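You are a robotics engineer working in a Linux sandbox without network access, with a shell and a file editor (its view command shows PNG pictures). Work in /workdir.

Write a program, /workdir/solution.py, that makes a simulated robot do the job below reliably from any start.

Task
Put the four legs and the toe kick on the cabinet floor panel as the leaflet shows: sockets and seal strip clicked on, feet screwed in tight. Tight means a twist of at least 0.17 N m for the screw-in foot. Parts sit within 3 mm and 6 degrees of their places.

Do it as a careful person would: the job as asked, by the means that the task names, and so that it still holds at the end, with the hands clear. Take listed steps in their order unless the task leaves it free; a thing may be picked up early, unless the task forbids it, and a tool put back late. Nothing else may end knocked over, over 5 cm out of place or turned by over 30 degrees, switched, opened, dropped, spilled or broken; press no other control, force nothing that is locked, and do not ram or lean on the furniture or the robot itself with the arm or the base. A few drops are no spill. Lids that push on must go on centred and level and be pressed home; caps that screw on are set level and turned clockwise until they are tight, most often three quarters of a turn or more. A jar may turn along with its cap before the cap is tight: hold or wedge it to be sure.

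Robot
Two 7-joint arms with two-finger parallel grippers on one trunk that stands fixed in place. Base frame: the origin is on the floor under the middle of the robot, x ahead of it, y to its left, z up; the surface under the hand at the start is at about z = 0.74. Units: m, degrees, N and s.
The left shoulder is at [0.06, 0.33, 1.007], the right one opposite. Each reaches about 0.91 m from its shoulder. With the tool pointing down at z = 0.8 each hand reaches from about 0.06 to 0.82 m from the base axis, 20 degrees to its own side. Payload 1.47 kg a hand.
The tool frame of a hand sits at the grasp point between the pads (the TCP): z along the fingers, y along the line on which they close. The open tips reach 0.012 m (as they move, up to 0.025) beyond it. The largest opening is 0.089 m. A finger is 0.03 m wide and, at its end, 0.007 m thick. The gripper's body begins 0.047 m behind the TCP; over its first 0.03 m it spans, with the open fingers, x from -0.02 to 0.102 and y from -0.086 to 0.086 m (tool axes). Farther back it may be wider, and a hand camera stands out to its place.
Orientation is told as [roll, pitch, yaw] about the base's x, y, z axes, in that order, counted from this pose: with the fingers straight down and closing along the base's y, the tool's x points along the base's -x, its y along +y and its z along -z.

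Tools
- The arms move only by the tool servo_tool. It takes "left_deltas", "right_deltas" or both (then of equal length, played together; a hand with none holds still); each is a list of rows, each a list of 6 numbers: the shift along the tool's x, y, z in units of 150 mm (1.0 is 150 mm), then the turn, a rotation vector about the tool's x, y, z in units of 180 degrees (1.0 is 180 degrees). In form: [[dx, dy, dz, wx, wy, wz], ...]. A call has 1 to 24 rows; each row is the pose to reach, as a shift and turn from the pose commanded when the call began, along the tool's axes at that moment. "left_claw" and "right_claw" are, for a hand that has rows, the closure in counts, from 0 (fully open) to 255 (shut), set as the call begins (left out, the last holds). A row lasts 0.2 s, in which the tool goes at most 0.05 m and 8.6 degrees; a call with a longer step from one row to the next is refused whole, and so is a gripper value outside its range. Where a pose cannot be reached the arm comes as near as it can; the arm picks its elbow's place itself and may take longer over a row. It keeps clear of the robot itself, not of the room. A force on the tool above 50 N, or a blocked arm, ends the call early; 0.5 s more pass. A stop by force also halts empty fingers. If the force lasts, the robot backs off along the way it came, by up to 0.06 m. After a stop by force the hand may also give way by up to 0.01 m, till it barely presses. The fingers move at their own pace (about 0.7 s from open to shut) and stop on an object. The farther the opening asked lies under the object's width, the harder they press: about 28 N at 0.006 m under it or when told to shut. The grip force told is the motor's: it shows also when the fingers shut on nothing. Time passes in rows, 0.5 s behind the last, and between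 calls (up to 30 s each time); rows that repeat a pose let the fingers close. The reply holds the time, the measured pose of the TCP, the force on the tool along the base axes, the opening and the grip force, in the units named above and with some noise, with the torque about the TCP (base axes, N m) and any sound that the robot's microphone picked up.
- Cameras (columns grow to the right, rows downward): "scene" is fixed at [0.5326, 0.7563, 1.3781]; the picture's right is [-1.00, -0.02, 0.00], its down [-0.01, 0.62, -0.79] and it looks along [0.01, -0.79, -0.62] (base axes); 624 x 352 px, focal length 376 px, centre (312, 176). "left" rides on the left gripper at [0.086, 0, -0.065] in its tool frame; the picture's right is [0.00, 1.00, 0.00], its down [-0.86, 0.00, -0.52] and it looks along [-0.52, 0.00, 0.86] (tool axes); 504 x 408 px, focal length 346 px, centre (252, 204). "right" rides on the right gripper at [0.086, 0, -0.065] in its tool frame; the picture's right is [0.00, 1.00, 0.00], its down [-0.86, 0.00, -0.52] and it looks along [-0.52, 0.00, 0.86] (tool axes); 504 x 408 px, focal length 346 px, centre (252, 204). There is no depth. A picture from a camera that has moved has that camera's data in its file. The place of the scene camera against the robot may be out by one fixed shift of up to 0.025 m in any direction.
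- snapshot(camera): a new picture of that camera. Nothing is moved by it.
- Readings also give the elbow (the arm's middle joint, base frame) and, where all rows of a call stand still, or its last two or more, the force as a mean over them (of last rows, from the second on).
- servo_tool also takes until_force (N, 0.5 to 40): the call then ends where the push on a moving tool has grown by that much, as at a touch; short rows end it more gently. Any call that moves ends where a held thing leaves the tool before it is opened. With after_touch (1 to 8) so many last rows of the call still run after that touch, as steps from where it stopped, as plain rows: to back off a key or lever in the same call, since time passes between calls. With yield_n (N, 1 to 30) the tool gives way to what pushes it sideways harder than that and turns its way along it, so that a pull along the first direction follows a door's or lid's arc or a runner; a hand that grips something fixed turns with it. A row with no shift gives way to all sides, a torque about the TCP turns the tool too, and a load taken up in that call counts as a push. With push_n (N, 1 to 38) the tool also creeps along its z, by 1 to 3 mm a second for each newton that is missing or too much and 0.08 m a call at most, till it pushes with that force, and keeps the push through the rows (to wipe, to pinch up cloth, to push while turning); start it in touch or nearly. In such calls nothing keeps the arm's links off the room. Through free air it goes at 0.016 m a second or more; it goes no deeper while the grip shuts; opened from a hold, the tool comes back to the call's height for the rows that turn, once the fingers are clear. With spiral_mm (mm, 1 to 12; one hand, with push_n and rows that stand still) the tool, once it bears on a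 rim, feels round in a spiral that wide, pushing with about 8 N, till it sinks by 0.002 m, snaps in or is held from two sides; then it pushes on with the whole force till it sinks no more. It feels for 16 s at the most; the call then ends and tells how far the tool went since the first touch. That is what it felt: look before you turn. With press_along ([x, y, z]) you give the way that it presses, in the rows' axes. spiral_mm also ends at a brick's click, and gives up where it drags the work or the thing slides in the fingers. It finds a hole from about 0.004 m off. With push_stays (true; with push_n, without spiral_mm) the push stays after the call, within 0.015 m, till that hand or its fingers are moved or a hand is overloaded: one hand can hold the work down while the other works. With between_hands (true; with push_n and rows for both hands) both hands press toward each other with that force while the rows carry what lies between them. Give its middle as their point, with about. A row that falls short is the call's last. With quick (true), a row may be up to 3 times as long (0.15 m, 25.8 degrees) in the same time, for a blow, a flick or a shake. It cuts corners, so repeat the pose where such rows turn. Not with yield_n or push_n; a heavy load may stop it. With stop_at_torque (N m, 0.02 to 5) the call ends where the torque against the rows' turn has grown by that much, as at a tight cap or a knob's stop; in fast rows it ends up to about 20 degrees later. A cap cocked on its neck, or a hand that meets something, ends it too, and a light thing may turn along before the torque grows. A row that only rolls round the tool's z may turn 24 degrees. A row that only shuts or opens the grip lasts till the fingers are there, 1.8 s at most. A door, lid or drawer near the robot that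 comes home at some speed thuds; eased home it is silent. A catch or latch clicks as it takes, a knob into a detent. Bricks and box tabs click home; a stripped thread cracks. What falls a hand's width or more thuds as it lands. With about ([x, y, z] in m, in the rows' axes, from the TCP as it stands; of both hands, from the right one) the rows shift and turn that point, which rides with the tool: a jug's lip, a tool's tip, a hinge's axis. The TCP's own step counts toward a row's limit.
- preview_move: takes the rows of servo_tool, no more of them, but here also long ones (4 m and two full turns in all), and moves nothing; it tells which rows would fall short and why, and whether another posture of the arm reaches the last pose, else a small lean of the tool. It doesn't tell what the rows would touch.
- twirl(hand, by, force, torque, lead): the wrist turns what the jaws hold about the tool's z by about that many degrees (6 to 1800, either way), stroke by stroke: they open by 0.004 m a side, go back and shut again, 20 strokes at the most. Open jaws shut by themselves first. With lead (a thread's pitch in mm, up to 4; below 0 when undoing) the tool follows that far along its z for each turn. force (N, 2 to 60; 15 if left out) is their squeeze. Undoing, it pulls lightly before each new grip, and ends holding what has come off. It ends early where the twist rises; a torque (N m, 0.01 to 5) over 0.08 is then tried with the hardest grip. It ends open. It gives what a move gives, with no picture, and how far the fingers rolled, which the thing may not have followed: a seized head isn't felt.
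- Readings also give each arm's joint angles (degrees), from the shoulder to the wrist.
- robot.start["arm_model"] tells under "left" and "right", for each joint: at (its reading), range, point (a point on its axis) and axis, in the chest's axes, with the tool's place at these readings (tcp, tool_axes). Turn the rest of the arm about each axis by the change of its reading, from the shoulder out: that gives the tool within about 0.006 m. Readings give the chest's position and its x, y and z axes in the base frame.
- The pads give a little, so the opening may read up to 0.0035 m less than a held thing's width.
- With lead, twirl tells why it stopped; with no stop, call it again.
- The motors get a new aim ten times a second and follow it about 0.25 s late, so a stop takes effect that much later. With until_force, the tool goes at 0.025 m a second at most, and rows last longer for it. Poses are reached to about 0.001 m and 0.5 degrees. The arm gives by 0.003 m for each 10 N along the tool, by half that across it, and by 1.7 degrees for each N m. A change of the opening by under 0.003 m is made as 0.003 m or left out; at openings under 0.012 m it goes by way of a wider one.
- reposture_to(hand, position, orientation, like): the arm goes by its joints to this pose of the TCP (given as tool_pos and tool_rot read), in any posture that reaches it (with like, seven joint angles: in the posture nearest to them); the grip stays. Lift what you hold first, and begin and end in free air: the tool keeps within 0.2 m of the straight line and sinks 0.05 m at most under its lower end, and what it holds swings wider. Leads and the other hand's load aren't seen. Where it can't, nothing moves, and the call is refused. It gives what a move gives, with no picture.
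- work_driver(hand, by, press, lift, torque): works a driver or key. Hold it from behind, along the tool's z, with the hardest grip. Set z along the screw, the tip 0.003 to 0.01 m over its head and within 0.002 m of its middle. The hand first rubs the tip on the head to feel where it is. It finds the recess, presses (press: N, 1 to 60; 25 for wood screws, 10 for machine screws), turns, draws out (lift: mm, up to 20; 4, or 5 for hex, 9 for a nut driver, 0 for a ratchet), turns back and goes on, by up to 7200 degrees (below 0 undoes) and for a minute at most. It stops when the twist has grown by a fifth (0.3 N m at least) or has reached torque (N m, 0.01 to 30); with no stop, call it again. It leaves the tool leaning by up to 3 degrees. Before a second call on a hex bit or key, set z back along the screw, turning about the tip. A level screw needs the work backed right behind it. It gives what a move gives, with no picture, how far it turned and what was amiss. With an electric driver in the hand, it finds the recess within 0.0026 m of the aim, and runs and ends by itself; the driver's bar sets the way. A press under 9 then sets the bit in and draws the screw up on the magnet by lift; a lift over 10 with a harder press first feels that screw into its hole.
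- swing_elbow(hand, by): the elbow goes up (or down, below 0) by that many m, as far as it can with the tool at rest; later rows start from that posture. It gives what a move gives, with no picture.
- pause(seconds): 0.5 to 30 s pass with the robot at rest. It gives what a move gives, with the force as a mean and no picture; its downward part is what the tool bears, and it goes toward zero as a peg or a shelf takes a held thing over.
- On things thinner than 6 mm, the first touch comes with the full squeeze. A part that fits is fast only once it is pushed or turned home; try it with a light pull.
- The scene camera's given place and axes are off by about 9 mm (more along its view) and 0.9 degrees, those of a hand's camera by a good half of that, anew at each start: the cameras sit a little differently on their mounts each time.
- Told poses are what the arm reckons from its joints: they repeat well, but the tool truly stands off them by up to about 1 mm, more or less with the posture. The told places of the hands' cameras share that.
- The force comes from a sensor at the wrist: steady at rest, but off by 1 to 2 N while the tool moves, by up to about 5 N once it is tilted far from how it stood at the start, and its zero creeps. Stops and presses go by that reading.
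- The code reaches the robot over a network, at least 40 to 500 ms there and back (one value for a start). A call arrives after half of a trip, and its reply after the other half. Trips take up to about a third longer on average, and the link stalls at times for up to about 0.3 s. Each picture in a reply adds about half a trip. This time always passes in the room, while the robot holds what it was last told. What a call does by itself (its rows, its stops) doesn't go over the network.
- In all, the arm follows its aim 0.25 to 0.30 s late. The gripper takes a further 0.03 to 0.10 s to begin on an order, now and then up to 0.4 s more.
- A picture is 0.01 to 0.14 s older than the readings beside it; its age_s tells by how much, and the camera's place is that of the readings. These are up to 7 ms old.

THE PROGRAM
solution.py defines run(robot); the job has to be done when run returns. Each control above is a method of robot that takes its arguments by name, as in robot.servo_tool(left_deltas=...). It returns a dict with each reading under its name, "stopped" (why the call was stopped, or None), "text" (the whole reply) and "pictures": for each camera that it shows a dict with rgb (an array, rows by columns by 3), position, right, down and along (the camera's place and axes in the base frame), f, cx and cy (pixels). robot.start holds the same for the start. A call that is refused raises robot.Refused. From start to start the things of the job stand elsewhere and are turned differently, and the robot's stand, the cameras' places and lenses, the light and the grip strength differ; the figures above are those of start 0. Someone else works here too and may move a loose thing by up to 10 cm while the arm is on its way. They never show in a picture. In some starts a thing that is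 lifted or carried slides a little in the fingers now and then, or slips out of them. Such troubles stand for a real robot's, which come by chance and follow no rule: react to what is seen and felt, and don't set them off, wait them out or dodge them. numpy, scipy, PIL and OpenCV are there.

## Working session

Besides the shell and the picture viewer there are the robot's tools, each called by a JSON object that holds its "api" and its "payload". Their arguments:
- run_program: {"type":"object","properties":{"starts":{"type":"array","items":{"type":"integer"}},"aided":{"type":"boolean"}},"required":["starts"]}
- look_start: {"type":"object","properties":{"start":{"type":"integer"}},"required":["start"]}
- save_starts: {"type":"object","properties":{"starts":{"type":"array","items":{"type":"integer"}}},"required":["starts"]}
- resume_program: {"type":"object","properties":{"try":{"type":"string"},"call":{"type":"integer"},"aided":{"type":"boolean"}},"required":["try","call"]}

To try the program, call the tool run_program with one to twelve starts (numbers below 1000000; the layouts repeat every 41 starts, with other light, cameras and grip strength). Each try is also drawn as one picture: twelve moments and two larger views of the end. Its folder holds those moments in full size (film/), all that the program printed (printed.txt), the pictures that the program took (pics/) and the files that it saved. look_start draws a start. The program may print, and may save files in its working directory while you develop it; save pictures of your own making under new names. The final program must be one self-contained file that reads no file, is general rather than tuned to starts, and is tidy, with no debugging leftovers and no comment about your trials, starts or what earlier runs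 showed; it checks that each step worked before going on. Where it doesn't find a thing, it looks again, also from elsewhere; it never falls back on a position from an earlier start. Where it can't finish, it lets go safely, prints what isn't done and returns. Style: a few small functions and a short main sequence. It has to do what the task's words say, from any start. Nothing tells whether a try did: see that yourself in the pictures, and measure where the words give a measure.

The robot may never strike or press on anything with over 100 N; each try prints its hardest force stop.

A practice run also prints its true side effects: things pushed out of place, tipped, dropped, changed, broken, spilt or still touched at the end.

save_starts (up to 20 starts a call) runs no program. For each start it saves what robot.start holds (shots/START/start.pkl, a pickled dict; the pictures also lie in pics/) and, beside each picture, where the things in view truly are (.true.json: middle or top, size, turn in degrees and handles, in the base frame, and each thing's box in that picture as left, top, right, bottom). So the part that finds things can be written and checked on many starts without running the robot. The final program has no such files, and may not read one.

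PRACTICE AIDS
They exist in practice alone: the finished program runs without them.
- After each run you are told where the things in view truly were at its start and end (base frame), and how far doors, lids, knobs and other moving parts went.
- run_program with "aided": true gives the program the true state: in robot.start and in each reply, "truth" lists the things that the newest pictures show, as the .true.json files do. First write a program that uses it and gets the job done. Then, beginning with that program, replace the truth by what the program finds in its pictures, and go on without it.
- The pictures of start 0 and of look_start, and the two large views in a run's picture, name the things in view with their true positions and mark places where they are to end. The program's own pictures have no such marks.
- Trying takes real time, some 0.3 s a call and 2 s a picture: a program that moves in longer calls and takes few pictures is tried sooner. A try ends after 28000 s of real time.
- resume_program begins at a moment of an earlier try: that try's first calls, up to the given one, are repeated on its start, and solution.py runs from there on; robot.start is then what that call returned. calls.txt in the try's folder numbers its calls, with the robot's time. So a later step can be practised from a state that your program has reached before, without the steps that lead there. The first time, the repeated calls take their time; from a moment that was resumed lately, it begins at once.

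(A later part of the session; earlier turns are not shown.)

```bash
cd /workdir; ls; ls dev; wc -l src/*.py; cat src/a_geom.py src/b_models.py src/c_vision.py
```

```text
__pycache__
dev
pics
runs
shots
solution.py
src
start0
ba.py
build.sh
c0.pkl
c6.pkl
drop_main.py
drop_tail.py
ed1.py
ed2.py
exp_common.py
exp_main.py
fake.py
ins.py
lg.sh
lib0.py
lib1.py
m.png
m0.png
m6.png
mont.py
n.sh
o1.txt
o2.txt
pic.py
proxy.py
reach.py
resume.sh
rv.py
sd.py
short_main.py
src_019
src_020
src_022
src_023
survey_main.py
sv.py
t1.py
t10.py
t11.py
t12.py
t13.py
t14.py
t15.py
t16.py
t17.py
t18.py
t19.py
t2.py
t20.py
t21.py
t22.py
t23.py
t24.py
t25.py
t26.py
t27.py
t28.py
t29.py
t3.py
t30.py
t31.py
t4.py
t5.py
t6.py
t7.py
t8.py
t9.py
tile.py
truth.py
u.py
v.py
  178 src/a_geom.py
  118 src/b_models.py
  122 src/c_vision.py
  194 src/d_arm.py
   70 src/e_panel.py
   86 src/f_find.py
   90 src/f_stray.py
  109 src/g_plan.py
  233 src/h_job.py
  172 src/i_steps.py
  107 src/j_hand.py
   64 src/k_screw.py
   86 src/z_main.py
 1629 total
"""Assemble the cabinet base: sockets, tubes, clips, feet, toe kick and seal strip.

Each hand calibrates its camera on the holes of the floor panel.  Parts are
found by their outlines and measured by fitting edge models to the pictures,
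before the grasp, in the fingers and once more when they are in place.
"""
import contextlib
import itertools
from dataclasses import dataclass

import cv2
import numpy as np
from scipy import ndimage
from scipy.optimize import least_squares
from scipy.spatial.distance import cdist
from scipy.spatial.transform import Rotation

inv = np.linalg.inv


class Trouble(Exception):
    """A step did not work; the message says what was seen or felt."""


# ---------------------------------------------------------------- poses

def pose(x=0.0, y=0.0, z=0.0, yaw=0.0, pitch=0.0, roll=0.0):
    result = np.eye(4)
    result[:3, :3] = Rotation.from_euler("xyz", [roll, pitch, yaw], degrees=True).as_matrix()
    result[:3, 3] = x, y, z
    return result


def twist(shift, turn):
    """The pose made of a shift and a rotation vector."""
    result = pose(*shift)
    result[:3, :3] = Rotation.from_rotvec(turn).as_matrix()
    return result


def apply(frame, points):
    return np.asarray(points, float) @ frame[:3, :3].T + frame[:3, 3]


def turn_of(frame):
    return Rotation.from_matrix(frame[:3, :3]).as_rotvec()


def yaw_of(frame):
    return np.degrees(np.arctan2(frame[1, 0], frame[0, 0]))


def tilt_of(frame):
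    return np.degrees(np.arccos(np.clip(frame[2, 2], -1.0, 1.0)))


def distance(a, b):
    return np.linalg.norm(a[:3, 3] - b[:3, 3])


def angle_between(a, b):
    return np.degrees(np.linalg.norm(turn_of(inv(a) @ b)))


def wrap(angle, period=360.0):
    return (angle + period / 2) % period - period / 2


def unit(vectors):
    return vectors / np.maximum(np.linalg.norm(vectors, axis=-1, keepdims=True), 1e-12)


DOWN = pose(pitch=180.0)


# ---------------------------------------------------------------- shapes

def circle(radius, x=0.0, y=0.0):
    angles = np.linspace(0.0, 2 * np.pi, np.size(radius) if np.ndim(radius) else 36, endpoint=False)
    return np.c_[x + radius * np.cos(angles), y + radius * np.sin(angles)]


def rectangle(width, depth, x=0.0, y=0.0, radius=0.0):
    corners = np.array([[1, 1], [-1, 1], [-1, -1], [1, -1]]) * [width / 2 - radius, depth / 2 - radius]
    angles = np.radians(np.linspace(0, 90, 5 if radius else 1) + 90 * np.arange(4)[:, None])
    arcs = radius * np.stack([np.cos(angles), np.sin(angles)], -1)
    return (corners[:, None] + arcs).reshape(-1, 2) + [x, y]


def trace(corners, spacing=0.002):
    """Evenly spaced points along a line through the corners, and its direction there."""
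    legs = np.diff(corners, axis=0)
    run = np.r_[0.0, np.cumsum(np.linalg.norm(legs, axis=1))]
    count = max(1, round(run[-1] / spacing))
    at = (np.arange(count) + 0.5) * run[-1] / count
    leg = np.searchsorted(run, at) - 1
    directions = unit(legs[leg])
    return np.c_[corners[leg] + directions * (at - run[leg])[:, None], directions]


def rim(outline, z=0.0):
    return trace(np.c_[np.vstack([outline, outline[:1]]), np.full(len(outline) + 1, z)])


class Prism:
    """A convex outline drawn out between two heights; it may taper toward the bottom."""

    def __init__(self, outline, bottom, top=0.0, sharp=True, taper=1.0):
        self.upper = np.c_[outline, np.full(len(outline), top)]
        self.lower = np.c_[outline * taper, np.full(len(outline), bottom)]
        sides = unit(np.cross(self.lower - self.upper, np.roll(self.upper, -1, axis=0) - self.upper))
        self.normals = np.vstack([sides, [0, 0, 1], [0, 0, -1]])
        self.offsets = np.r_[(sides * self.upper).sum(1), top, -bottom]
        self.corners = np.vstack([self.upper, self.lower])
        self.rims = np.vstack([rim(outline, top), rim(outline * taper, bottom)])
        self.sharp = sharp

    def edges(self, eye):
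        facing = (self.normals @ eye > self.offsets)[:-2]
        flanks = np.stack([self.lower, self.upper], 1)[facing != np.roll(facing, 1)]
        return np.vstack([self.rims, *map(trace, flanks)])

    def hides(self, points, eye):
        room = self.offsets - 0.0003 - points @ self.normals.T
        rate = (eye - points) @ self.normals.T
        at = room / np.where(np.abs(rate) < 1e-12, 1e-12, rate)
        enter = np.where(rate <= -1e-12, at, 0.0).max(1)
        leave = np.where(rate > -1e-12, at, 1.0).min(1)
        return np.maximum(enter, 0.0) < leave

    def gaps(self, points):
        return (points @ self.normals.T - self.offsets).max(1)


class Shape:
    """Convex solids, and further edges such as the rims of hollows."""

    def __init__(self, prisms, rims=()):
        self.prisms, self.rims = prisms, np.vstack([np.zeros((0, 6)), *rims])
        self.corners = np.vstack([prism.corners for prism in prisms])

    def edges(self, eye):
        return np.vstack([prism.edges(eye) for prism in self.prisms if prism.sharp] + [self.rims])

    def gaps(self, points):
        return np.min([prism.gaps(points) for prism in self.prisms], axis=0)


class Thing:
    """A shape at a pose."""

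    def __init__(self, shape, frame):
        self.shape, self.pose = shape, frame

    def edges(self, eye):
        edges = self.shape.edges(apply(inv(self.pose), eye))
        return np.c_[apply(self.pose, edges[:, :3]), edges[:, 3:] @ self.pose[:3, :3].T]

    def hides(self, points, eye):
        back = inv(self.pose)
        points, eye = apply(back, points), apply(back, eye)
        return np.any([prism.hides(points, eye) for prism in self.shape.prisms], axis=0)

    def gap(self, points):
        return self.shape.gaps(apply(inv(self.pose), points)).min()

    def heights(self):
        z = apply(self.pose, self.shape.corners)[:, 2]
        return z.min(), z.max()

    def middle(self):
        return apply(self.pose, (self.shape.corners.min(0) + self.shape.corners.max(0)) / 2)


def surface(things):
    return np.vstack([apply(thing.pose, prism.rims[::2, :3]) for thing in things for prism in thing.shape.prisms])


# ---------------------------------------------------------------- the parts
# Every part has its origin in the middle of its top face.  The panel's front is toward its -y.

TABLE = 0.740
LEGS = [(x, y) for y in (-0.055, 0.100) for x in (-0.105, 0.105)]
HOLES = np.array([(x + peg, y, 0.0) for x, y in LEGS for peg in (-0.016, 0.016)])
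PANEL = Shape([Prism(rectangle(0.305, 0.300), -0.018)], [rim(circle(0.0046, x, y)) for x, y, _ in HOLES])

SOCKET = Shape([Prism(circle(0.022), -0.020), Prism(rectangle(0.056, 0.056, radius=0.009), -0.024, -0.020)]
               + [Prism(circle(0.0045, x), -0.035, -0.024, sharp=False) for x in (-0.016, 0.016)],
               [rim(rectangle(0.0242, 0.0242))] + [rim(circle(0.004, x), -0.035) for x in (-0.016, 0.016)])
TUBE = Shape([Prism(circle(0.017), -0.055), Prism(rectangle(0.023, 0.023), -0.074, -0.055)], [rim(circle(0.0115))])
OUTER, INNER = circle(np.full(12, 0.0222)), circle(np.full(12, 0.018))
RING = [Prism(np.array([OUTER[k - 1], OUTER[k], INNER[k], INNER[k - 1]]), -0.016, sharp=False) for k in range(12)]
CLIP = Shape(RING + [Prism(rectangle(0.006, 0.010, y=-0.026), -0.016), Prism(rectangle(0.018, 0.003, y=-0.0325), -0.016)],
             [rim(circle(radius), z) for radius in (0.0175, 0.022) for z in (0.0, -0.016)])
LOBES = 0.0243 + 0.0007 * np.cos(np.arange(96) * np.pi / 4)
FOOT = Shape([Prism(circle(0.0230), -0.002, sharp=False), Prism(circle(0.0236), -0.014, -0.0018, sharp=False),
              Prism(circle(0.0236), -0.023, -0.014, sharp=False, taper=0.6), Prism(circle(0.0104), -0.0445, -0.023)],
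             [rim(circle(LOBES - 0.0006)), rim(circle(LOBES), -0.0018), rim(circle(LOBES), -0.014),
              rim(circle(0.0142), -0.023)])
KICK = Shape([Prism(rectangle(0.300, 0.012), -0.096)]
             + [Prism(rectangle(0.026, 0.008, x, 0.010), -0.080, -0.053) for x in (-0.105, 0.105)])
STRIP = Shape([Prism(rectangle(0.300, 0.0176), -0.013)], [rim(rectangle(0.300, 0.013), -0.013)])
CHANNEL = Shape([Prism(rectangle(0.300, 0.0176), -0.004, sharp=False)]
                + [Prism(rectangle(0.300, 0.0023, y=y), -0.013, sharp=False) for y in (-0.00765, 0.00765)],
                [trace(np.array([[-0.13, y, -0.004], [0.13, y, -0.004]])) for y in (-0.0065, 0.0065)])
BOARD = Thing(Shape([Prism(rectangle(4.0, 4.0), -0.5, sharp=False)]), pose(z=TABLE + 0.020))


@dataclass(eq=False)
class Kind:
    """A kind of part, and how it is handled.  Lengths in m, angles in degrees, forces in N."""
    name: str
    shape: Shape
    places: list            # where its tops belong, in the panel's frame
    stored: float           # the height of its top over the table while it is on its board
    symmetry: int           # it fits the same after this turn
    width: float            # between the fingers
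    depth: float            # of the fingertips under its top
    holds: list             # the yaws of the hand on it
    entry: float            # it meets its mate this far above its place
    inside: float           # and is past the chamfer this far above it
    turns: tuple            # it is turned by these angles, one after the other, where it catches
    push: tuple             # the least and the most that it is pushed home with
    probe: float = 8.0      # the push with which it feels for the way in
    leeway: float = 0.003   # it is put right where it sits farther aside than this
    spin: float = 10.0      # how far a picture of it in the hand may change its yaw
    clicks: bool = False
    long: bool = False
    likes: tuple = ()       # motions after which its outline looks much the same
    handles: tuple = ()     # where a second hand holds it, closing along y
    handle_width: float = 0.0


def on_legs(z, count=4):
    return [pose(x, y, z) for x, y in LEGS[:count]]


def spun(yaws, z=0.0):
    return [pose(z=z, yaw=yaw) for yaw in yaws]


ALL_ROUND = range(0, 360, 15)
SHIFTS = [pose(x) for x in np.arange(-0.096, 0.1, 0.008)]
SOCKETS = Kind("socket", SOCKET, on_legs(0.024), stored=0.044, symmetry=180, width=0.044, depth=0.017, holds=ALL_ROUND,
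               entry=0.011, inside=0.0075, turns=(2, -4), push=(38, 38), clicks=True,
               handles=spun((0, 90), -0.024), handle_width=0.056)
TUBES = Kind("tube", TUBE, on_legs(0.079), stored=0.079, symmetry=90, width=0.034, depth=0.032, holds=ALL_ROUND,
             entry=0.019, inside=0.012, turns=(6, -12, -39, 90), push=(10, 38), spin=1.5,
             handles=spun(range(0, 180, 10), -0.050), handle_width=0.034)
CLIPS = Kind("clip", CLIP, on_legs(0.040, 2), stored=0.036, symmetry=360, width=0.044, depth=0.014,
             holds=[yaw for yaw in ALL_ROUND if abs(wrap(yaw, 180)) >= 45],
             entry=0.055, inside=0.050, turns=(2, -4), push=(1.5, 20), spin=0.2)
FEET = Kind("foot", FOOT, on_legs(0.117), stored=0.051, symmetry=30, width=0.049, depth=0.024, holds=ALL_ROUND,
            entry=0.008, inside=0.003, turns=(4, -8), push=(1.5, 10), likes=spun((10, 20)),
            handles=spun(range(0, 180, 10), -0.037), handle_width=0.0205)
KICKS = Kind("toe kick", KICK, [pose(0.0, -0.0977, 0.096)], stored=0.104, symmetry=360, width=0.012, depth=0.036,
             holds=(0, 180), entry=0.024, inside=0.017, turns=(0.7, -1.4), push=(5, 15), probe=2.5, leeway=0.0015,
             long=True, likes=SHIFTS)
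STRIPS = Kind("seal strip", STRIP, [pose(0.0, -0.0977, 0.100)], stored=0.041, symmetry=180, width=0.018, depth=0.017,
              holds=(0, 180), entry=0.009, inside=0.004, turns=(0.7, -1.4), push=(38, 38), leeway=0.0018,
              clicks=True, long=True, likes=SHIFTS,
              handles=[pose(x, 0.0, -0.0065, roll=roll) for x in (-0.055, 0.055) for roll in (0, 90)], handle_width=0.016)
KINDS = SOCKETS, TUBES, CLIPS, FEET, KICKS, STRIPS


class Part(Thing):
    """A part of some kind; it is astray where it is neither on its board nor mounted."""

    def __init__(self, kind, frame, astray=False):
        super().__init__(kind.shape, frame)
        self.kind, self.astray = kind, astray

    def moved(self, motion):
        return Part(self.kind, motion @ self.pose, self.astray)


def near(things, frame):
    return [thing for thing in things if thing.gap(frame[None, :3, 3]) < 0.13 and thing.pose is not frame]


def fingertip(opening):
    """How far the fingertips reach beyond the TCP; the fingers swing on 55 mm links."""
    return np.sqrt(0.055 ** 2 - (opening / 2 - 0.009) ** 2) - 0.030


def fingers(tool, opening):
    """The two fingers as things that get in the camera's way."""
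    tip = fingertip(opening)
    pad = np.array([[0.009, tip], [-0.009, tip], [-0.016, tip - 0.025], [-0.016, -0.06],
                    [0.016, -0.06], [0.016, tip - 0.025]])
    shape = Shape([Prism(pad, opening / 2 - 0.0005, opening / 2 + 0.008),
                   Prism(pad - [0.0, 0.012], opening / 2, opening / 2 + 0.013),
                   Prism(pad - [0.0, 0.030], opening / 2, opening / 2 + 0.035)])
    return [Thing(shape, tool @ pose(yaw=yaw, roll=90.0)) for yaw in (0.0, 180.0)]


# ---------------------------------------------------------------- measuring in pictures

def camera_pose(picture):
    frame = pose(*picture["position"])
    axes = np.column_stack([picture["right"], picture["down"], picture["along"]])
    frame[:3, :3] = Rotation.from_matrix(axes).as_matrix()
    return frame


class View:
    """A picture with the pose of its camera, and the things in the hand that block the view."""

    def __init__(self, picture, mount, blockers=(), white=None):
        self.rgb = picture["rgb"].astype(np.float32)
        self.smooth = cv2.GaussianBlur(self.rgb, (0, 0), 0.7)
        self.told = camera_pose(picture)
        self.pose = self.told @ mount
        self.focal = picture["f"]
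        self.centre = np.array([picture["cx"], picture["cy"]]) - 0.5
        self.blockers, self.white = list(blockers), white

    @property
    def eye(self):
        return self.pose[:3, 3]

    def project(self, points):
        local = apply(inv(self.pose), points)
        return self.centre + self.focal * local[..., :2] / np.maximum(local[..., 2:], 1e-3)

    def on_level(self, pixels, z):
        rays = np.c_[(pixels - self.centre) / self.focal, np.ones(len(pixels))] @ self.pose[:3, :3].T
        return self.eye + rays * (z - self.eye[2]) / rays[:, 2:]

    def shows(self, points, others=(), border=4):
        """Which points lie in the picture with nothing in front of them."""
        pixels = self.project(points)
        seen = ((pixels > border) & (pixels < np.array(self.rgb.shape[1::-1]) - 1 - border)).all(1)
        for thing in (*self.blockers, *others):
            if seen.any():
                seen[seen] = ~thing.hides(points[seen], self.eye)
        return seen


def sample(image, pixels):
    pixels = pixels.astype(np.float32)
    rows = pixels.reshape(len(pixels), -1, 2)
    values = cv2.remap(image, rows[..., 0], rows[..., 1], cv2.INTER_LINEAR, borderMode=cv2.BORDER_REPLICATE)
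    return values.reshape(pixels.shape[:-1] + image.shape[2:])


def seek_edges(view, pixels, along, reach):
    """Look across each expected edge: how far off the real one lies (px), and how clear it is (0 to 1)."""
    across = along @ [[0, 1], [-1, 0]]
    steps = np.arange(-reach - 3.0, reach + 3.1, 0.5)
    patch = sample(view.smooth, pixels[:, None, None] + steps[:, None, None] * across[:, None, None]
                   + np.linspace(-4, 4, 5)[:, None] * along[:, None, None])
    profile = patch.mean(2)
    slope = np.linalg.norm(profile[:, 2:] - profile[:, :-2], axis=2)[:, 4:-4]
    grain = ndimage.uniform_filter1d(np.linalg.norm(patch.std(2), axis=2), 3, axis=1)
    calm_side = np.minimum(grain[:, :-10], grain[:, 10:])
    clarity = slope / (2.0 + calm_side + 0.01 * profile[:, 5:-5].sum(2))
    peaks = (slope[:, 1:-1] >= slope[:, :-2]) & (slope[:, 1:-1] > slope[:, 2:])
    merit = peaks * np.minimum(clarity[:, 1:-1], 4.0) / (1 + (steps[6:-6] / reach) ** 2)
    best, rows = merit.argmax(1) + 1, np.arange(len(pixels))
    before, peak, after = (slope[rows, best + k] for k in (-1, 0, 1))
    offset = steps[best + 5] + np.clip(0.25 * (after - before) / (2 * peak - before - after + 1e-6), -0.25, 0.25)
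    return offset, np.clip(clarity[rows, best] - 0.5, 0.0, 1.0) * peaks[rows, best - 1]


def edge_errors(view, edges, pivot, reach):
    """Edge offsets, their clarity, and how they change with a shift and a turn about the pivot."""
    points = edges[:, :3]
    pixels = view.project(points)
    along = unit(view.project(points + 1e-4 * edges[:, 3:]) - pixels)
    offset, clarity = seek_edges(view, pixels, along, reach)
    across = along @ [[0, 1], [-1, 0]]
    by_shift = np.stack([((view.project(points + 1e-5 * axis) - pixels) * across).sum(1) / 1e-5
                         for axis in np.eye(3)], 1)
    return offset, clarity, np.c_[by_shift, np.cross(points - pivot, by_shift)]


def fit(things, views, slack, others=(), axes=np.eye(3), reaches=(8, 5, 3, 2, 2)):
    """Move the things together till their edges lie on those in the pictures.

    slack is how far they may be off along the axes (m) and about them (degrees).
    Returns the first thing's new pose and the share of the visible edges that was found.
    """
    pivot = things[0].pose[:3, 3]
    both = np.kron(np.eye(2), axes)
    prior = both @ np.diag(np.maximum(np.r_[slack[:3], np.radians(slack[3:])], 1e-6) ** -2.0) @ both.T
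    seen = []
    for view in views:
        edges = np.vstack([thing.edges(view.eye) for thing in things])
        edges = edges[view.shows(edges[:, :3], (*things, *others))]
        if len(edges):
            seen.append((view, edges))
    if sum(len(edges) for _, edges in seen) < 20:
        return things[0].pose, 0.0
    change, motion = np.zeros(6), np.eye(4)
    for reach in reaches:
        found = [edge_errors(view, np.c_[apply(motion, edges[:, :3]), edges[:, 3:] @ motion[:3, :3].T],
                             pivot + change[:3], reach) for view, edges in seen]
        offset, clarity, rates = (np.concatenate(column) for column in zip(*found))
        step = np.zeros(6)
        for spread in reach * np.array([1.0, 0.6, 0.4, 0.3, 0.3]):
            weighted = rates.T * 0.25 * clarity / (1 + ((offset - rates @ step) / spread) ** 2) ** 2
            step = np.linalg.solve(weighted @ rates + prior, weighted @ offset - prior @ change)
        change += step
        motion = twist(pivot + change[:3], change[3:]) @ pose(*-pivot)
    support = np.mean(clarity * (np.abs(offset - rates @ step) < 1.0))
    return motion @ things[0].pose, support


def best_fit(kind, frames, views, slack, others=(), axes=np.eye(3)):
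    """The best of the fits that start at these poses; poses that only look like them have to be clearly better."""
    fits = []
    for frame, (index, like) in itertools.product(frames, enumerate([np.eye(4), *kind.likes])):
        frame, support = fit([Part(kind, frame @ like)], views, slack, others, axes)
        fits.append((support - 0.03 * bool(index), frame, support))
    return max(fits, key=lambda result: result[0])[1:]
```

```bash
cd /workdir; cat src/d_arm.py src/e_panel.py src/f_find.py src/f_stray.py
```

```text
# ---------------------------------------------------------------- the arms

CAMERA = pose(0.087, 0.0, -0.065, yaw=90.0, roll=-31.0)
OPEN = 0.0888
STRETCH = 0.638


def hand_pose(position, yaw, lean=0.0):
    """The tool pointing down, or leaning so that its fingers point to the camera's side."""
    return pose(*position, yaw, lean) @ DOWN


def hand_yaw(tool):
    """The yaw that the hand would have if it were tipped the shortest way to point down."""
    frame = tool @ DOWN
    return np.degrees(np.arctan2(frame[1, 0] - frame[0, 1], frame[0, 0] + frame[1, 1]))


def raised(frame, height):
    return pose(z=height) @ frame


def lifted(tool, height):
    """The pose that is higher up in the plane between the fingers."""
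    return tool @ pose(*height * unit(tool[2, :3] * [1, 0, 1]))


def drawn_back(tool):
    """The pose behind this one from which the camera sees what the fingers work on."""
    return tool @ pose(z=-0.10)


class Arm:
    """One arm with its gripper and camera."""

    def __init__(self, robot, side):
        self.robot, self.side = robot, side
        self.shoulder = np.add(robot.start["chest position"], robot.start["arm_model"][side]["point"][0])
        self.mount, self.white = np.eye(4), None
        self.held, self.gripped, self.origin = None, 0.0, None
        self.clicked = False
        self.idle_force = np.zeros(3)
        self.read(robot.start)
        self.order = self.tool

    def read(self, reply):
        self.tool = pose(*reply[self.side + "_tool_pos"], *reply[self.side + "_tool_rot"][::-1]) @ DOWN
        self.force = reply[self.side + "_contact_force"] - self.idle_force
        self.torque = np.array(reply[self.side + "_ft_torque"])
        self.opening = reply[self.side + "_grip_width"]
        self.clicked |= any(sound in str(reply.get("heard")) for sound in ("snap", "click"))

    def call(self, control, **arguments):
        """Use one of the robot's controls; returns why it was stopped, if it was."""
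        try:
            reply = getattr(self.robot, control)(**arguments)
        except self.robot.Refused as refusal:
            raise Trouble(f"{control} was refused: {refusal}") from None
        self.read(reply)
        if self.held and (self.opening < self.gripped - 0.007 or "left the tool" in str(reply["stopped"])):
            part, self.held, self.order = self.held, None, self.tool
            raise Trouble(f"the {part.kind.name} slipped out of the fingers")
        return reply["stopped"]

    def stretch(self, tool):
        """The distance from the shoulder to the wrist that this pose needs."""
        offset = tool[:3, 3] - 0.247 * tool[:3, 2] - self.shoulder
        along = offset @ tool[:3, 2]
        return np.hypot(along, np.sqrt(max(offset @ offset - along ** 2, 0.0)) - 0.076)

    def within_reach(self, tool):
        while self.stretch(tool) > STRETCH:
            tool = pose(*0.002 * unit(self.shoulder - tool[:3, 3])[:2]) @ tool
        return tool

    def easy_yaw(self, position):
        """The yaw at which the last joint stands in the middle of its range."""
        x, y = position[:2] - self.shoulder[:2]
        return np.degrees(np.arctan2(y, x)) + 180.0

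    def wind(self, tool):
        return wrap(hand_yaw(tool) - self.easy_yaw(tool[:3, 3]))

    def line(self, start, end, step=0.045):
        """Poses from start to end; the wrist turns the way round that its range allows."""
        if distance(start, end) < 0.12 and angle_between(start, end) < 7.5:
            change, count = inv(start) @ end, int(distance(start, end) / step) + 1
            return [start @ twist(change[:3, 3] * k / count, turn_of(change) * k / count) for k in range(1, count + 1)]
        a, b = (np.r_[tool[:3, 3], self.easy_yaw(tool[:3, 3]) + self.wind(tool),
                      np.degrees(turn_of(pose(yaw=-hand_yaw(tool)) @ tool @ DOWN))] for tool in (start, end))
        count = int(max(distance(start, end) / step, (abs(b[3] - a[3]) + np.linalg.norm(b[4:] - a[4:])) / 8)) + 1
        return [pose(*row[:4]) @ twist([0, 0, 0], np.radians(row[4:])) @ DOWN for row in np.linspace(a, b, count + 1)[1:]]

    def play(self, poses, opening=None, **options):
        """Run through the poses, in as many calls as that takes; returns why it was stopped, if it was."""
        if opening is not None:
            options[self.side + "_claw"] = int(np.clip(round((OPEN - opening) / 0.000349), 0, 255))
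        for first in range(0, len(poses), 24):
            rows = poses[first:first + 24]
            steps = [inv(self.order) @ tool for tool in rows]
            options[self.side + "_deltas"] = [np.r_[s[:3, 3] / 0.15, turn_of(s) / np.pi].tolist() for s in steps]
            stopped = self.call("servo_tool", **options)
            self.follow(rows, stopped)
            if stopped:
                return stopped
        return None

    def follow(self, rows, stopped):
        """Keep track of the commanded pose; a share of the arm's miss is made up for in the next move."""
        if stopped and "line" in stopped:
            self.order = min(rows, key=lambda tool: distance(tool, self.tool))
            self.order = raised(self.order, self.tool[2, 3] - self.order[2, 3])
        elif stopped:
            self.order = self.tool
        elif np.linalg.norm(self.force) > 2.5:
            self.order = rows[-1]
        else:
            miss = inv(rows[-1]) @ self.tool
            share = 0.4 if np.linalg.norm(miss[:3, 3]) < 0.003 else 1.0
            self.order = rows[-1] @ twist(share * miss[:3, 3], share * turn_of(miss))

    def move(self, tool, step=0.045, **options):
        return self.play(self.line(self.order, tool, step), **options)

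    def reach(self, tool, step=0.03, **options):
        """Move straight to a pose that has to be met."""
        if self.move(tool, step, **options) or distance(self.tool, tool) > 0.005 or angle_between(self.tool, tool) > 4:
            raise Trouble(f"the {self.side} hand does not get to its pose")

    def set_fingers(self, opening):
        self.play([self.order], opening)

    def bear(self, force, over):
        """Bring the downward push nearer to this force; keep over that pose, but give way to side force and twist."""
        lack = np.clip(force - self.force[2], -8.0, 8.0) / 1700
        sag = 0.33 * lack * unit((self.shoulder - self.tool[:3, 3])[:2]) * (self.force[2] > 2.0)
        aside = sag + self.force[:2] / 2500 + 0.3 * (over - self.tool)[:2, 3]
        goal = pose(*self.order[:3, 3] + [*aside, -lack], 1.2 * self.torque[2]) @ pose(*-self.order[:3, 3]) @ self.order
        path = self.line(self.order, goal, 0.002)
        self.play(path + path[-1:])

    def relax(self):
        self.move(self.tool, step=0.005)

    def turn(self, pivot, angle, step, sink=0.0, **options):
        """Turn about the upright line through the pivot."""
        axis, count = pose(*pivot), int(np.ceil(abs(angle) / step))
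        return self.play([axis @ pose(z=-sink * k / count, yaw=angle * k / count) @ inv(axis) @ self.order
                          for k in range(1, count + 1)], **options)

    def travel(self, corners, opening=None):
        """Go through free air by way of these poses."""
        path = [self.within_reach(tool) for start, end in zip([self.order] + corners, corners)
                for tool in self.line(start, end)]
        stopped = self.play(path, opening)
        if stopped:
            raise Trouble(f"the {self.side} arm was stopped: {stopped}")

    def park(self):
        place = self.shoulder + [0.24, 0.45 * self.shoulder[1], 0.03]
        return hand_pose(place, 180.0)

    def unwind(self):
        """Go to the parking pose by the joints, with the elbow up and the wrist in the middle of its range."""
        with contextlib.suppress(Trouble):
            self.call("reposture_to", hand=self.side, position=self.park()[:3, 3].tolist(), orientation=[0, 0, 180],
                      like=[0, -30, 0, 130, 0, 70, 0])
        self.order = self.tool

    def load(self):
        """The held part where it is now."""
        return self.held.moved(self.tool)

    def snap(self):
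        """Come to rest in free air and take a picture."""
        self.call("pause", seconds=0.5)
        self.idle_force += self.force
        self.force = np.zeros(3)
        picture = self.robot.snapshot(camera=self.side)["pictures"][self.side]
        return View(picture, self.mount, fingers(self.tool, self.opening), self.white)

    def aim(self, target, reach, wind, lean):
        """The pose from which the camera looks at the target."""
        return hand_pose(target, self.easy_yaw(target) + wind, lean) @ pose(*-apply(CAMERA, [0, 0, reach]))

    def sight(self, part, tool):
        """The pose to measure a part from: behind the grip, or across a long part with both its ends in view."""
        if not part.kind.long:
            return drawn_back(tool)
        middle = part.pose[:3, 3]
        wind = wrap(yaw_of(part.pose) + 90.0 - self.easy_yaw(middle), 180.0)
        return self.aim(middle, 0.27, wind, 15.0)


# ---------------------------------------------------------------- the panel and the cameras' mounts

def dark_spots(view):
    """The middles of small round dark spots on a bright ground."""
    grey = view.rgb.mean(2)
    ground = cv2.morphologyEx(grey, cv2.MORPH_CLOSE, cv2.getStructuringElement(cv2.MORPH_ELLIPSE, (31, 31)))
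    shade = grey / np.maximum(ground, 1.0)
    _, labels, boxes, _ = cv2.connectedComponentsWithStats((shade < 0.6).astype(np.uint8))
    spots = []
    for label, (x, y, width, height, area) in enumerate(boxes):
        inside = min(x, y, grey.shape[1] - x - width, grey.shape[0] - y - height) > 4
        if inside and 0.55 * width * height < area and 10 < area < 600:
            window = np.s_[y - 4:y + height + 4, x - 4:x + width + 4]
            spot = ndimage.binary_dilation(labels[window] == label, iterations=2)
            around = ndimage.binary_dilation(spot, iterations=2) & ~spot
            if shade[window][around].min() > 0.68 and grey[window][around].mean() > 60:
                weight = spot * np.clip(0.75 - grey[window] / np.median(grey[window][around]), 0.0, 0.35)
                spots.append(np.add(ndimage.center_of_mass(weight)[::-1], [x - 4, y - 4]))
    return np.reshape(spots, (-1, 2))


def match_holes(view, spots, panel, slack):
    """Pair holes with spots, for the shift of the panel within the slack that pairs the most."""
    offsets = view.on_level(spots, panel[2, 3]) - apply(panel, HOLES)[:, None]
    shifts = [np.zeros(3), *offsets[np.linalg.norm(offsets, axis=2) < slack]]
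    holes, matches = max((np.nonzero(np.linalg.norm(offsets - shift, axis=2) < 0.009) for shift in shifts),
                         key=lambda pairs: len(pairs[0]))
    return holes, spots[matches]


def find_panel(view):
    """The panel's rough pose from its pattern of holes; its outline tells the front from the back."""
    spots = dark_spots(view)
    points = view.on_level(spots, TABLE + 0.018)
    best, best_merit = None, 0.0
        if abs(np.linalg.norm(b - a) - 0.210) > 0.010:
            continue
        for hole in HOLES[[0, 1, 4, 5]]:
            guess = pose(*a, np.degrees(np.arctan2(*(b - a)[1::-1]))) @ pose(*-hole)
            count = len(match_holes(view, spots, guess, 0.0)[0])
            if count >= 6 and (best is None or distance(best, guess) > 0.02):
                guess, support = fit([Thing(PANEL, guess)], [view], (0.005, 0.005, 0.005, 0, 0, 2))
                if support > best_merit:
                    best, best_merit = guess, support
    return best


def calibrate(arm, panel, views):
    """Find how the camera sits on the hand from the holes seen from several sides; returns the panel's pose."""
    sights = [(view, *match_holes(view, dark_spots(view), panel, 0.04)) for view in views]

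    def errors(values):
        misses = []
        for view, holes, spots in sights:
            view.pose = view.told @ twist(values[:3], values[3:6])
            misses.append(view.project(apply(pose(*values[6:]), HOLES[holes])) - spots)
        return np.r_[np.concatenate(misses).ravel(), values[:3] / 0.03, values[3:6] / 0.05]

    result = least_squares(errors, np.r_[np.zeros(6), panel[:3, 3], yaw_of(panel)], x_scale="jac", loss="cauchy")
    LOG.note("calibrate", arm.side, [len(s[1]) for s in sights], result.x, np.sqrt(np.mean(result.fun ** 2)))  # dev
    if len(result.fun) < 50 or np.percentile(np.abs(result.fun), 90) > 0.8:
        return None
    panel = pose(*result.x[6:])
    face = apply(panel, np.c_[np.vstack([circle(0.06), circle(0.12)]), np.zeros(72)])
    colours = np.vstack([sample(view.smooth, view.project(face))[view.shows(face)] for view in views])
    arm.mount, arm.white = twist(result.x[:3], result.x[3:6]), np.percentile(colours, 70, axis=0)
    return panel


# ---------------------------------------------------------------- finding parts

CELL = 0.002


class Map:
    """The views of a stretch of the table, laid on level planes to match outlines in."""

    def __init__(self, views, middle, span):
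        self.views, self.fields = views, {}
        steps = np.arange(-span, span, CELL)
        self.grid = np.stack(np.meshgrid(middle[0] + steps, middle[1] + steps, [0.0]), -1)[:, :, 0]
        self.tones = []
        for view in views:
            red, green, blue = cv2.GaussianBlur(view.rgb, (0, 0), 1.2).transpose(2, 0, 1) + 10.0
            self.tones.append(np.dstack([0.25 * np.log(green), (red - blue) / (red + blue)]))

    def field(self, z):
        """The direction of the edges on this level, as complex numbers of twice its angle."""
        if z not in self.fields:
            total, count = 0.0, 0
            for view, tones in zip(self.views, self.tones):
                pixels = view.project(self.grid + [0.0, 0.0, z])
                by_y, by_x = np.gradient(sample(tones, pixels), axis=(0, 1))
                slopes = (by_y - 1j * by_x) ** 2
                inside = ((pixels > 0) & (pixels < tones.shape[1::-1])).all(2)
                total = total + inside * slopes.sum(2) / (np.abs(slopes).sum(2) + 0.025 ** 2)
                count = count + inside
            self.fields[z] = ndimage.gaussian_filter(total / np.maximum(count, 2), 0.7)
        return self.fields[z]

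    def score(self, thing):
        """How well the thing's outline from above fits with its origin over each cell."""
        eye = thing.pose[:3, 3] + [0.0, 0.0, 0.3]
        edges = thing.edges(eye)
        edges = edges[~thing.hides(edges[:, :3], eye) & (np.abs(edges[:, 5]) < 0.7)]
        cells = np.round(edges[:, 1::-1] / CELL).astype(int)
        size, levels = np.abs(cells).max(), np.round(edges[:, 2] / 0.004) * 0.004
        total = 0.0
        for z in np.unique(levels):
            kernel = np.zeros((2 * size + 1, 2 * size + 1), complex)
            np.add.at(kernel, tuple(cells[levels == z].T + size), (edges[levels == z, 3:5] @ [1, 1j]) ** 2)
            total = total + sum(cv2.filter2D(part(self.field(z)), -1, part(kernel), borderType=cv2.BORDER_CONSTANT)
                                for part in (np.real, np.imag))
        return total / len(edges)

    def matches(self, shape, frames, count):
        """The best places for the shape in any of these attitudes."""
        scores = np.array([self.score(Thing(shape, frame)) for frame in frames])
        best = scores.max(0)
        peaks = np.argwhere(best == ndimage.maximum_filter(best, 15))
        peaks = peaks[np.argsort(-best[tuple(peaks.T)])[:count]]
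        return [(best[y, x], pose(*self.grid[y, x]) @ frames[scores[:, y, x].argmax()]) for y, x in peaks]


def find_standing(kind, area, known):
    """The parts of this kind that stand upright in the mapped area and are none of the known things."""
    yaws = {SOCKETS: np.arange(-135, -45, 15), TUBES: [0], FEET: [0, 10, 20]}.get(kind, np.arange(0, 360, 1.5 if kind.long else 10))
    found = []
    for score, frame in area.matches(kind.shape, spun(yaws, TABLE + kind.stored), len(kind.places) + 2):
        frame, support = fit([Part(kind, frame)], area.views, (0.003, 0.003, 0.002, 0, 0, 5), [BOARD])
        LOG.note("candidate", kind.name, desc(frame), round(score, 2), round(support, 2))  # dev
        clear = 2 * score + support > (1.65 if kind.long else 1.3)
        if clear and all(distance(frame, other.pose) > 0.03 for other in known + found):
            found.append(Part(kind, turn_brackets(frame, area.views) if kind is KICKS else frame))
    return found


def turn_brackets(kick, views):
    """The toe kick's pose, turned so that its brackets are on the side where the pictures are dark."""
    def brightness(frame):
        brackets = apply(frame, [(x, 0.012, -0.058) for x in (-0.11, -0.1, 0.1, 0.11)])
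        return sum(sample(view.smooth, view.project(brackets)).sum() for view in views)

    return min(kick, kick @ pose(yaw=180.0), key=brightness)


def turn_with_row(tubes):
    """The square ends of the tubes are hidden in their board; they lie along the row that the tubes form."""
    ways = np.array([np.degrees(np.arctan2(*(a.pose - b.pose)[1::-1, 3])) for a, b in itertools.combinations(tubes, 2)])
    if len(ways):
        yaw = min(ways, key=lambda way: np.abs(wrap(ways - way, 90)).sum())
        for tube in tubes:
            tube.pose = pose(*tube.pose[:3, 3], yaw)


# ---------------------------------------------------------------- finding a part that lies anyhow

def silhouette(things, project, size):
    mask = np.zeros(size, np.float32)
    for thing in things:
        for prism in thing.shape.prisms:
            pixels = np.clip(project(apply(thing.pose, prism.corners)), -2000, 2000)
            cv2.fillConvexPoly(mask, cv2.convexHull((8 * pixels).round().astype(np.int32)), 1.0, shift=3)
    return mask


def widened(mask, pixels):
    return cv2.dilate(mask, cv2.getStructuringElement(cv2.MORPH_ELLIPSE, (2 * pixels + 1,) * 2))


def plastic(view, known):
    """For each pixel: whether it has the dark, neutral colour of the small parts, and whether nothing known is there."""
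    red, green, blue = (cv2.GaussianBlur(view.rgb, (0, 0), 1.2) / view.white).transpose(2, 0, 1)
    warmth = (red - blue) / (red + blue + 0.15)
    colour = np.clip(0.5 + (0.07 - 0.1 * green - warmth) / 0.03, 0.0, 1.0) * (green < 0.8)
    covered = silhouette((*view.blockers, *known), view.project, green.shape)
    covered[[0, -1]] = covered[:, [0, -1]] = 1.0
    return np.dstack([colour, 1 - widened(covered, 2)]).astype(np.float32)


def plastic_map(views, masks, grid):
    """Where on a level grid all views show plastic."""
    colour, clear = np.moveaxis([sample(mask, view.project(grid)) for view, mask in zip(views, masks)], -1, 0)
    return (1 - (clear * (1 - colour)).max(0)) * np.minimum((clear * colour).sum(0) / 2, 1.0)


def overlap(part, views, masks):
    """How well the part's silhouettes agree with the plastic seen in and round them (0 to 1)."""
    both = either = 0.0
    for view, mask in zip(views, masks):
        colour, clear = mask.transpose(2, 0, 1)
        inside = silhouette([part], view.project, colour.shape)
        both += (clear * inside * colour).sum()
        either += (clear * np.maximum(inside, widened(inside, 10) * colour)).sum()
    return both / (either + 200.0)


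def attitudes(kind):
    """The ways in which a dark part may lie."""
    if kind is STRIPS:
        return [pose(yaw=yaw, roll=roll) for yaw in range(0, 180, 3) for roll in (0, 90)]
    spins = {SOCKETS: range(0, 180, 30), TUBES: (0, 45), FEET: (0,), CLIPS: range(0, 360, 30)}.get(kind, ())
    return [pose(yaw=yaw, roll=tilt) @ pose(yaw=spin) for tilt in np.arange(0, 91 if kind is CLIPS else 181, 22.5)
            for yaw in range(0, 360, 20 if 0 < tilt < 180 else 360) for spin in spins]


def stray_matches(kind, views, masks, grid):
    """For each attitude and height, the place where the part's plan view covers the plastic best."""
    maps = [(plastic_map(views, masks, grid + [0.0, 0.0, z]), z) for z in TABLE + np.arange(0.008, 0.06, 0.01)]
    for frame in attitudes(kind):
        thing = Thing(kind.shape, frame)
        corners = apply(frame, kind.shape.corners)
        middle = (corners.min(0) + corners.max(0)) / 2
        half = int(np.abs(corners - middle).max() / CELL) + 6
        inside = silhouette([thing], lambda points: (points - middle)[:, :2] / CELL + half, (2 * half + 1,) * 2)
        ring = widened(inside, 4) - inside
        for level, z in maps:
            if -0.006 < z - TABLE - (middle[2] - corners[:, 2].min()) < 0.026:
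                scores = cv2.filter2D(level, -1, inside / inside.sum() - ring / ring.sum(), borderType=cv2.BORDER_CONSTANT)
                yield scores.max(), pose(*grid.reshape(-1, 3)[scores.argmax()] + [0.0, 0.0, z] - middle) @ frame


def find_stray(kind, areas, known, hints):
    """The likeliest pose of a part of this kind, in any attitude or at one of the hints; returns its merit too."""
    found = [(0.0, None)]
    for area in areas:
        masks = [plastic(view, known) for view in area.views]
        matches = sorted(stray_matches(kind, area.views, masks, area.grid), key=lambda match: -match[0])
        standing = [part.pose for part in find_standing(kind, area, known)]
        for frame in hints + standing + [frame for _, frame in matches[:50]]:
            frame, support = fit([Part(kind, frame)], area.views, (0.004, 0.004, 0.005, 10, 10, 10), near(known, frame))
            part = Part(kind, frame, astray=True)
            if part.heights()[0] > TABLE - 0.005:
                found.append((support + (support if kind is KICKS else overlap(part, area.views, masks)), part))
    return max(found, key=lambda stray: stray[0])


def turn_channel(strip, views):
    """The seal strip's pose, rolled so that its channel is where the pictures show it, or else out of sight."""
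    def support(frame):
        return fit([Thing(CHANNEL, frame)], views, (0.0003, 0.0003, 0.0003, 0.1, 0.1, 0.1), reaches=(2, 2))[1] or 0.3

    return max(strip, strip @ pose(z=-0.013, roll=180.0), key=support)
```

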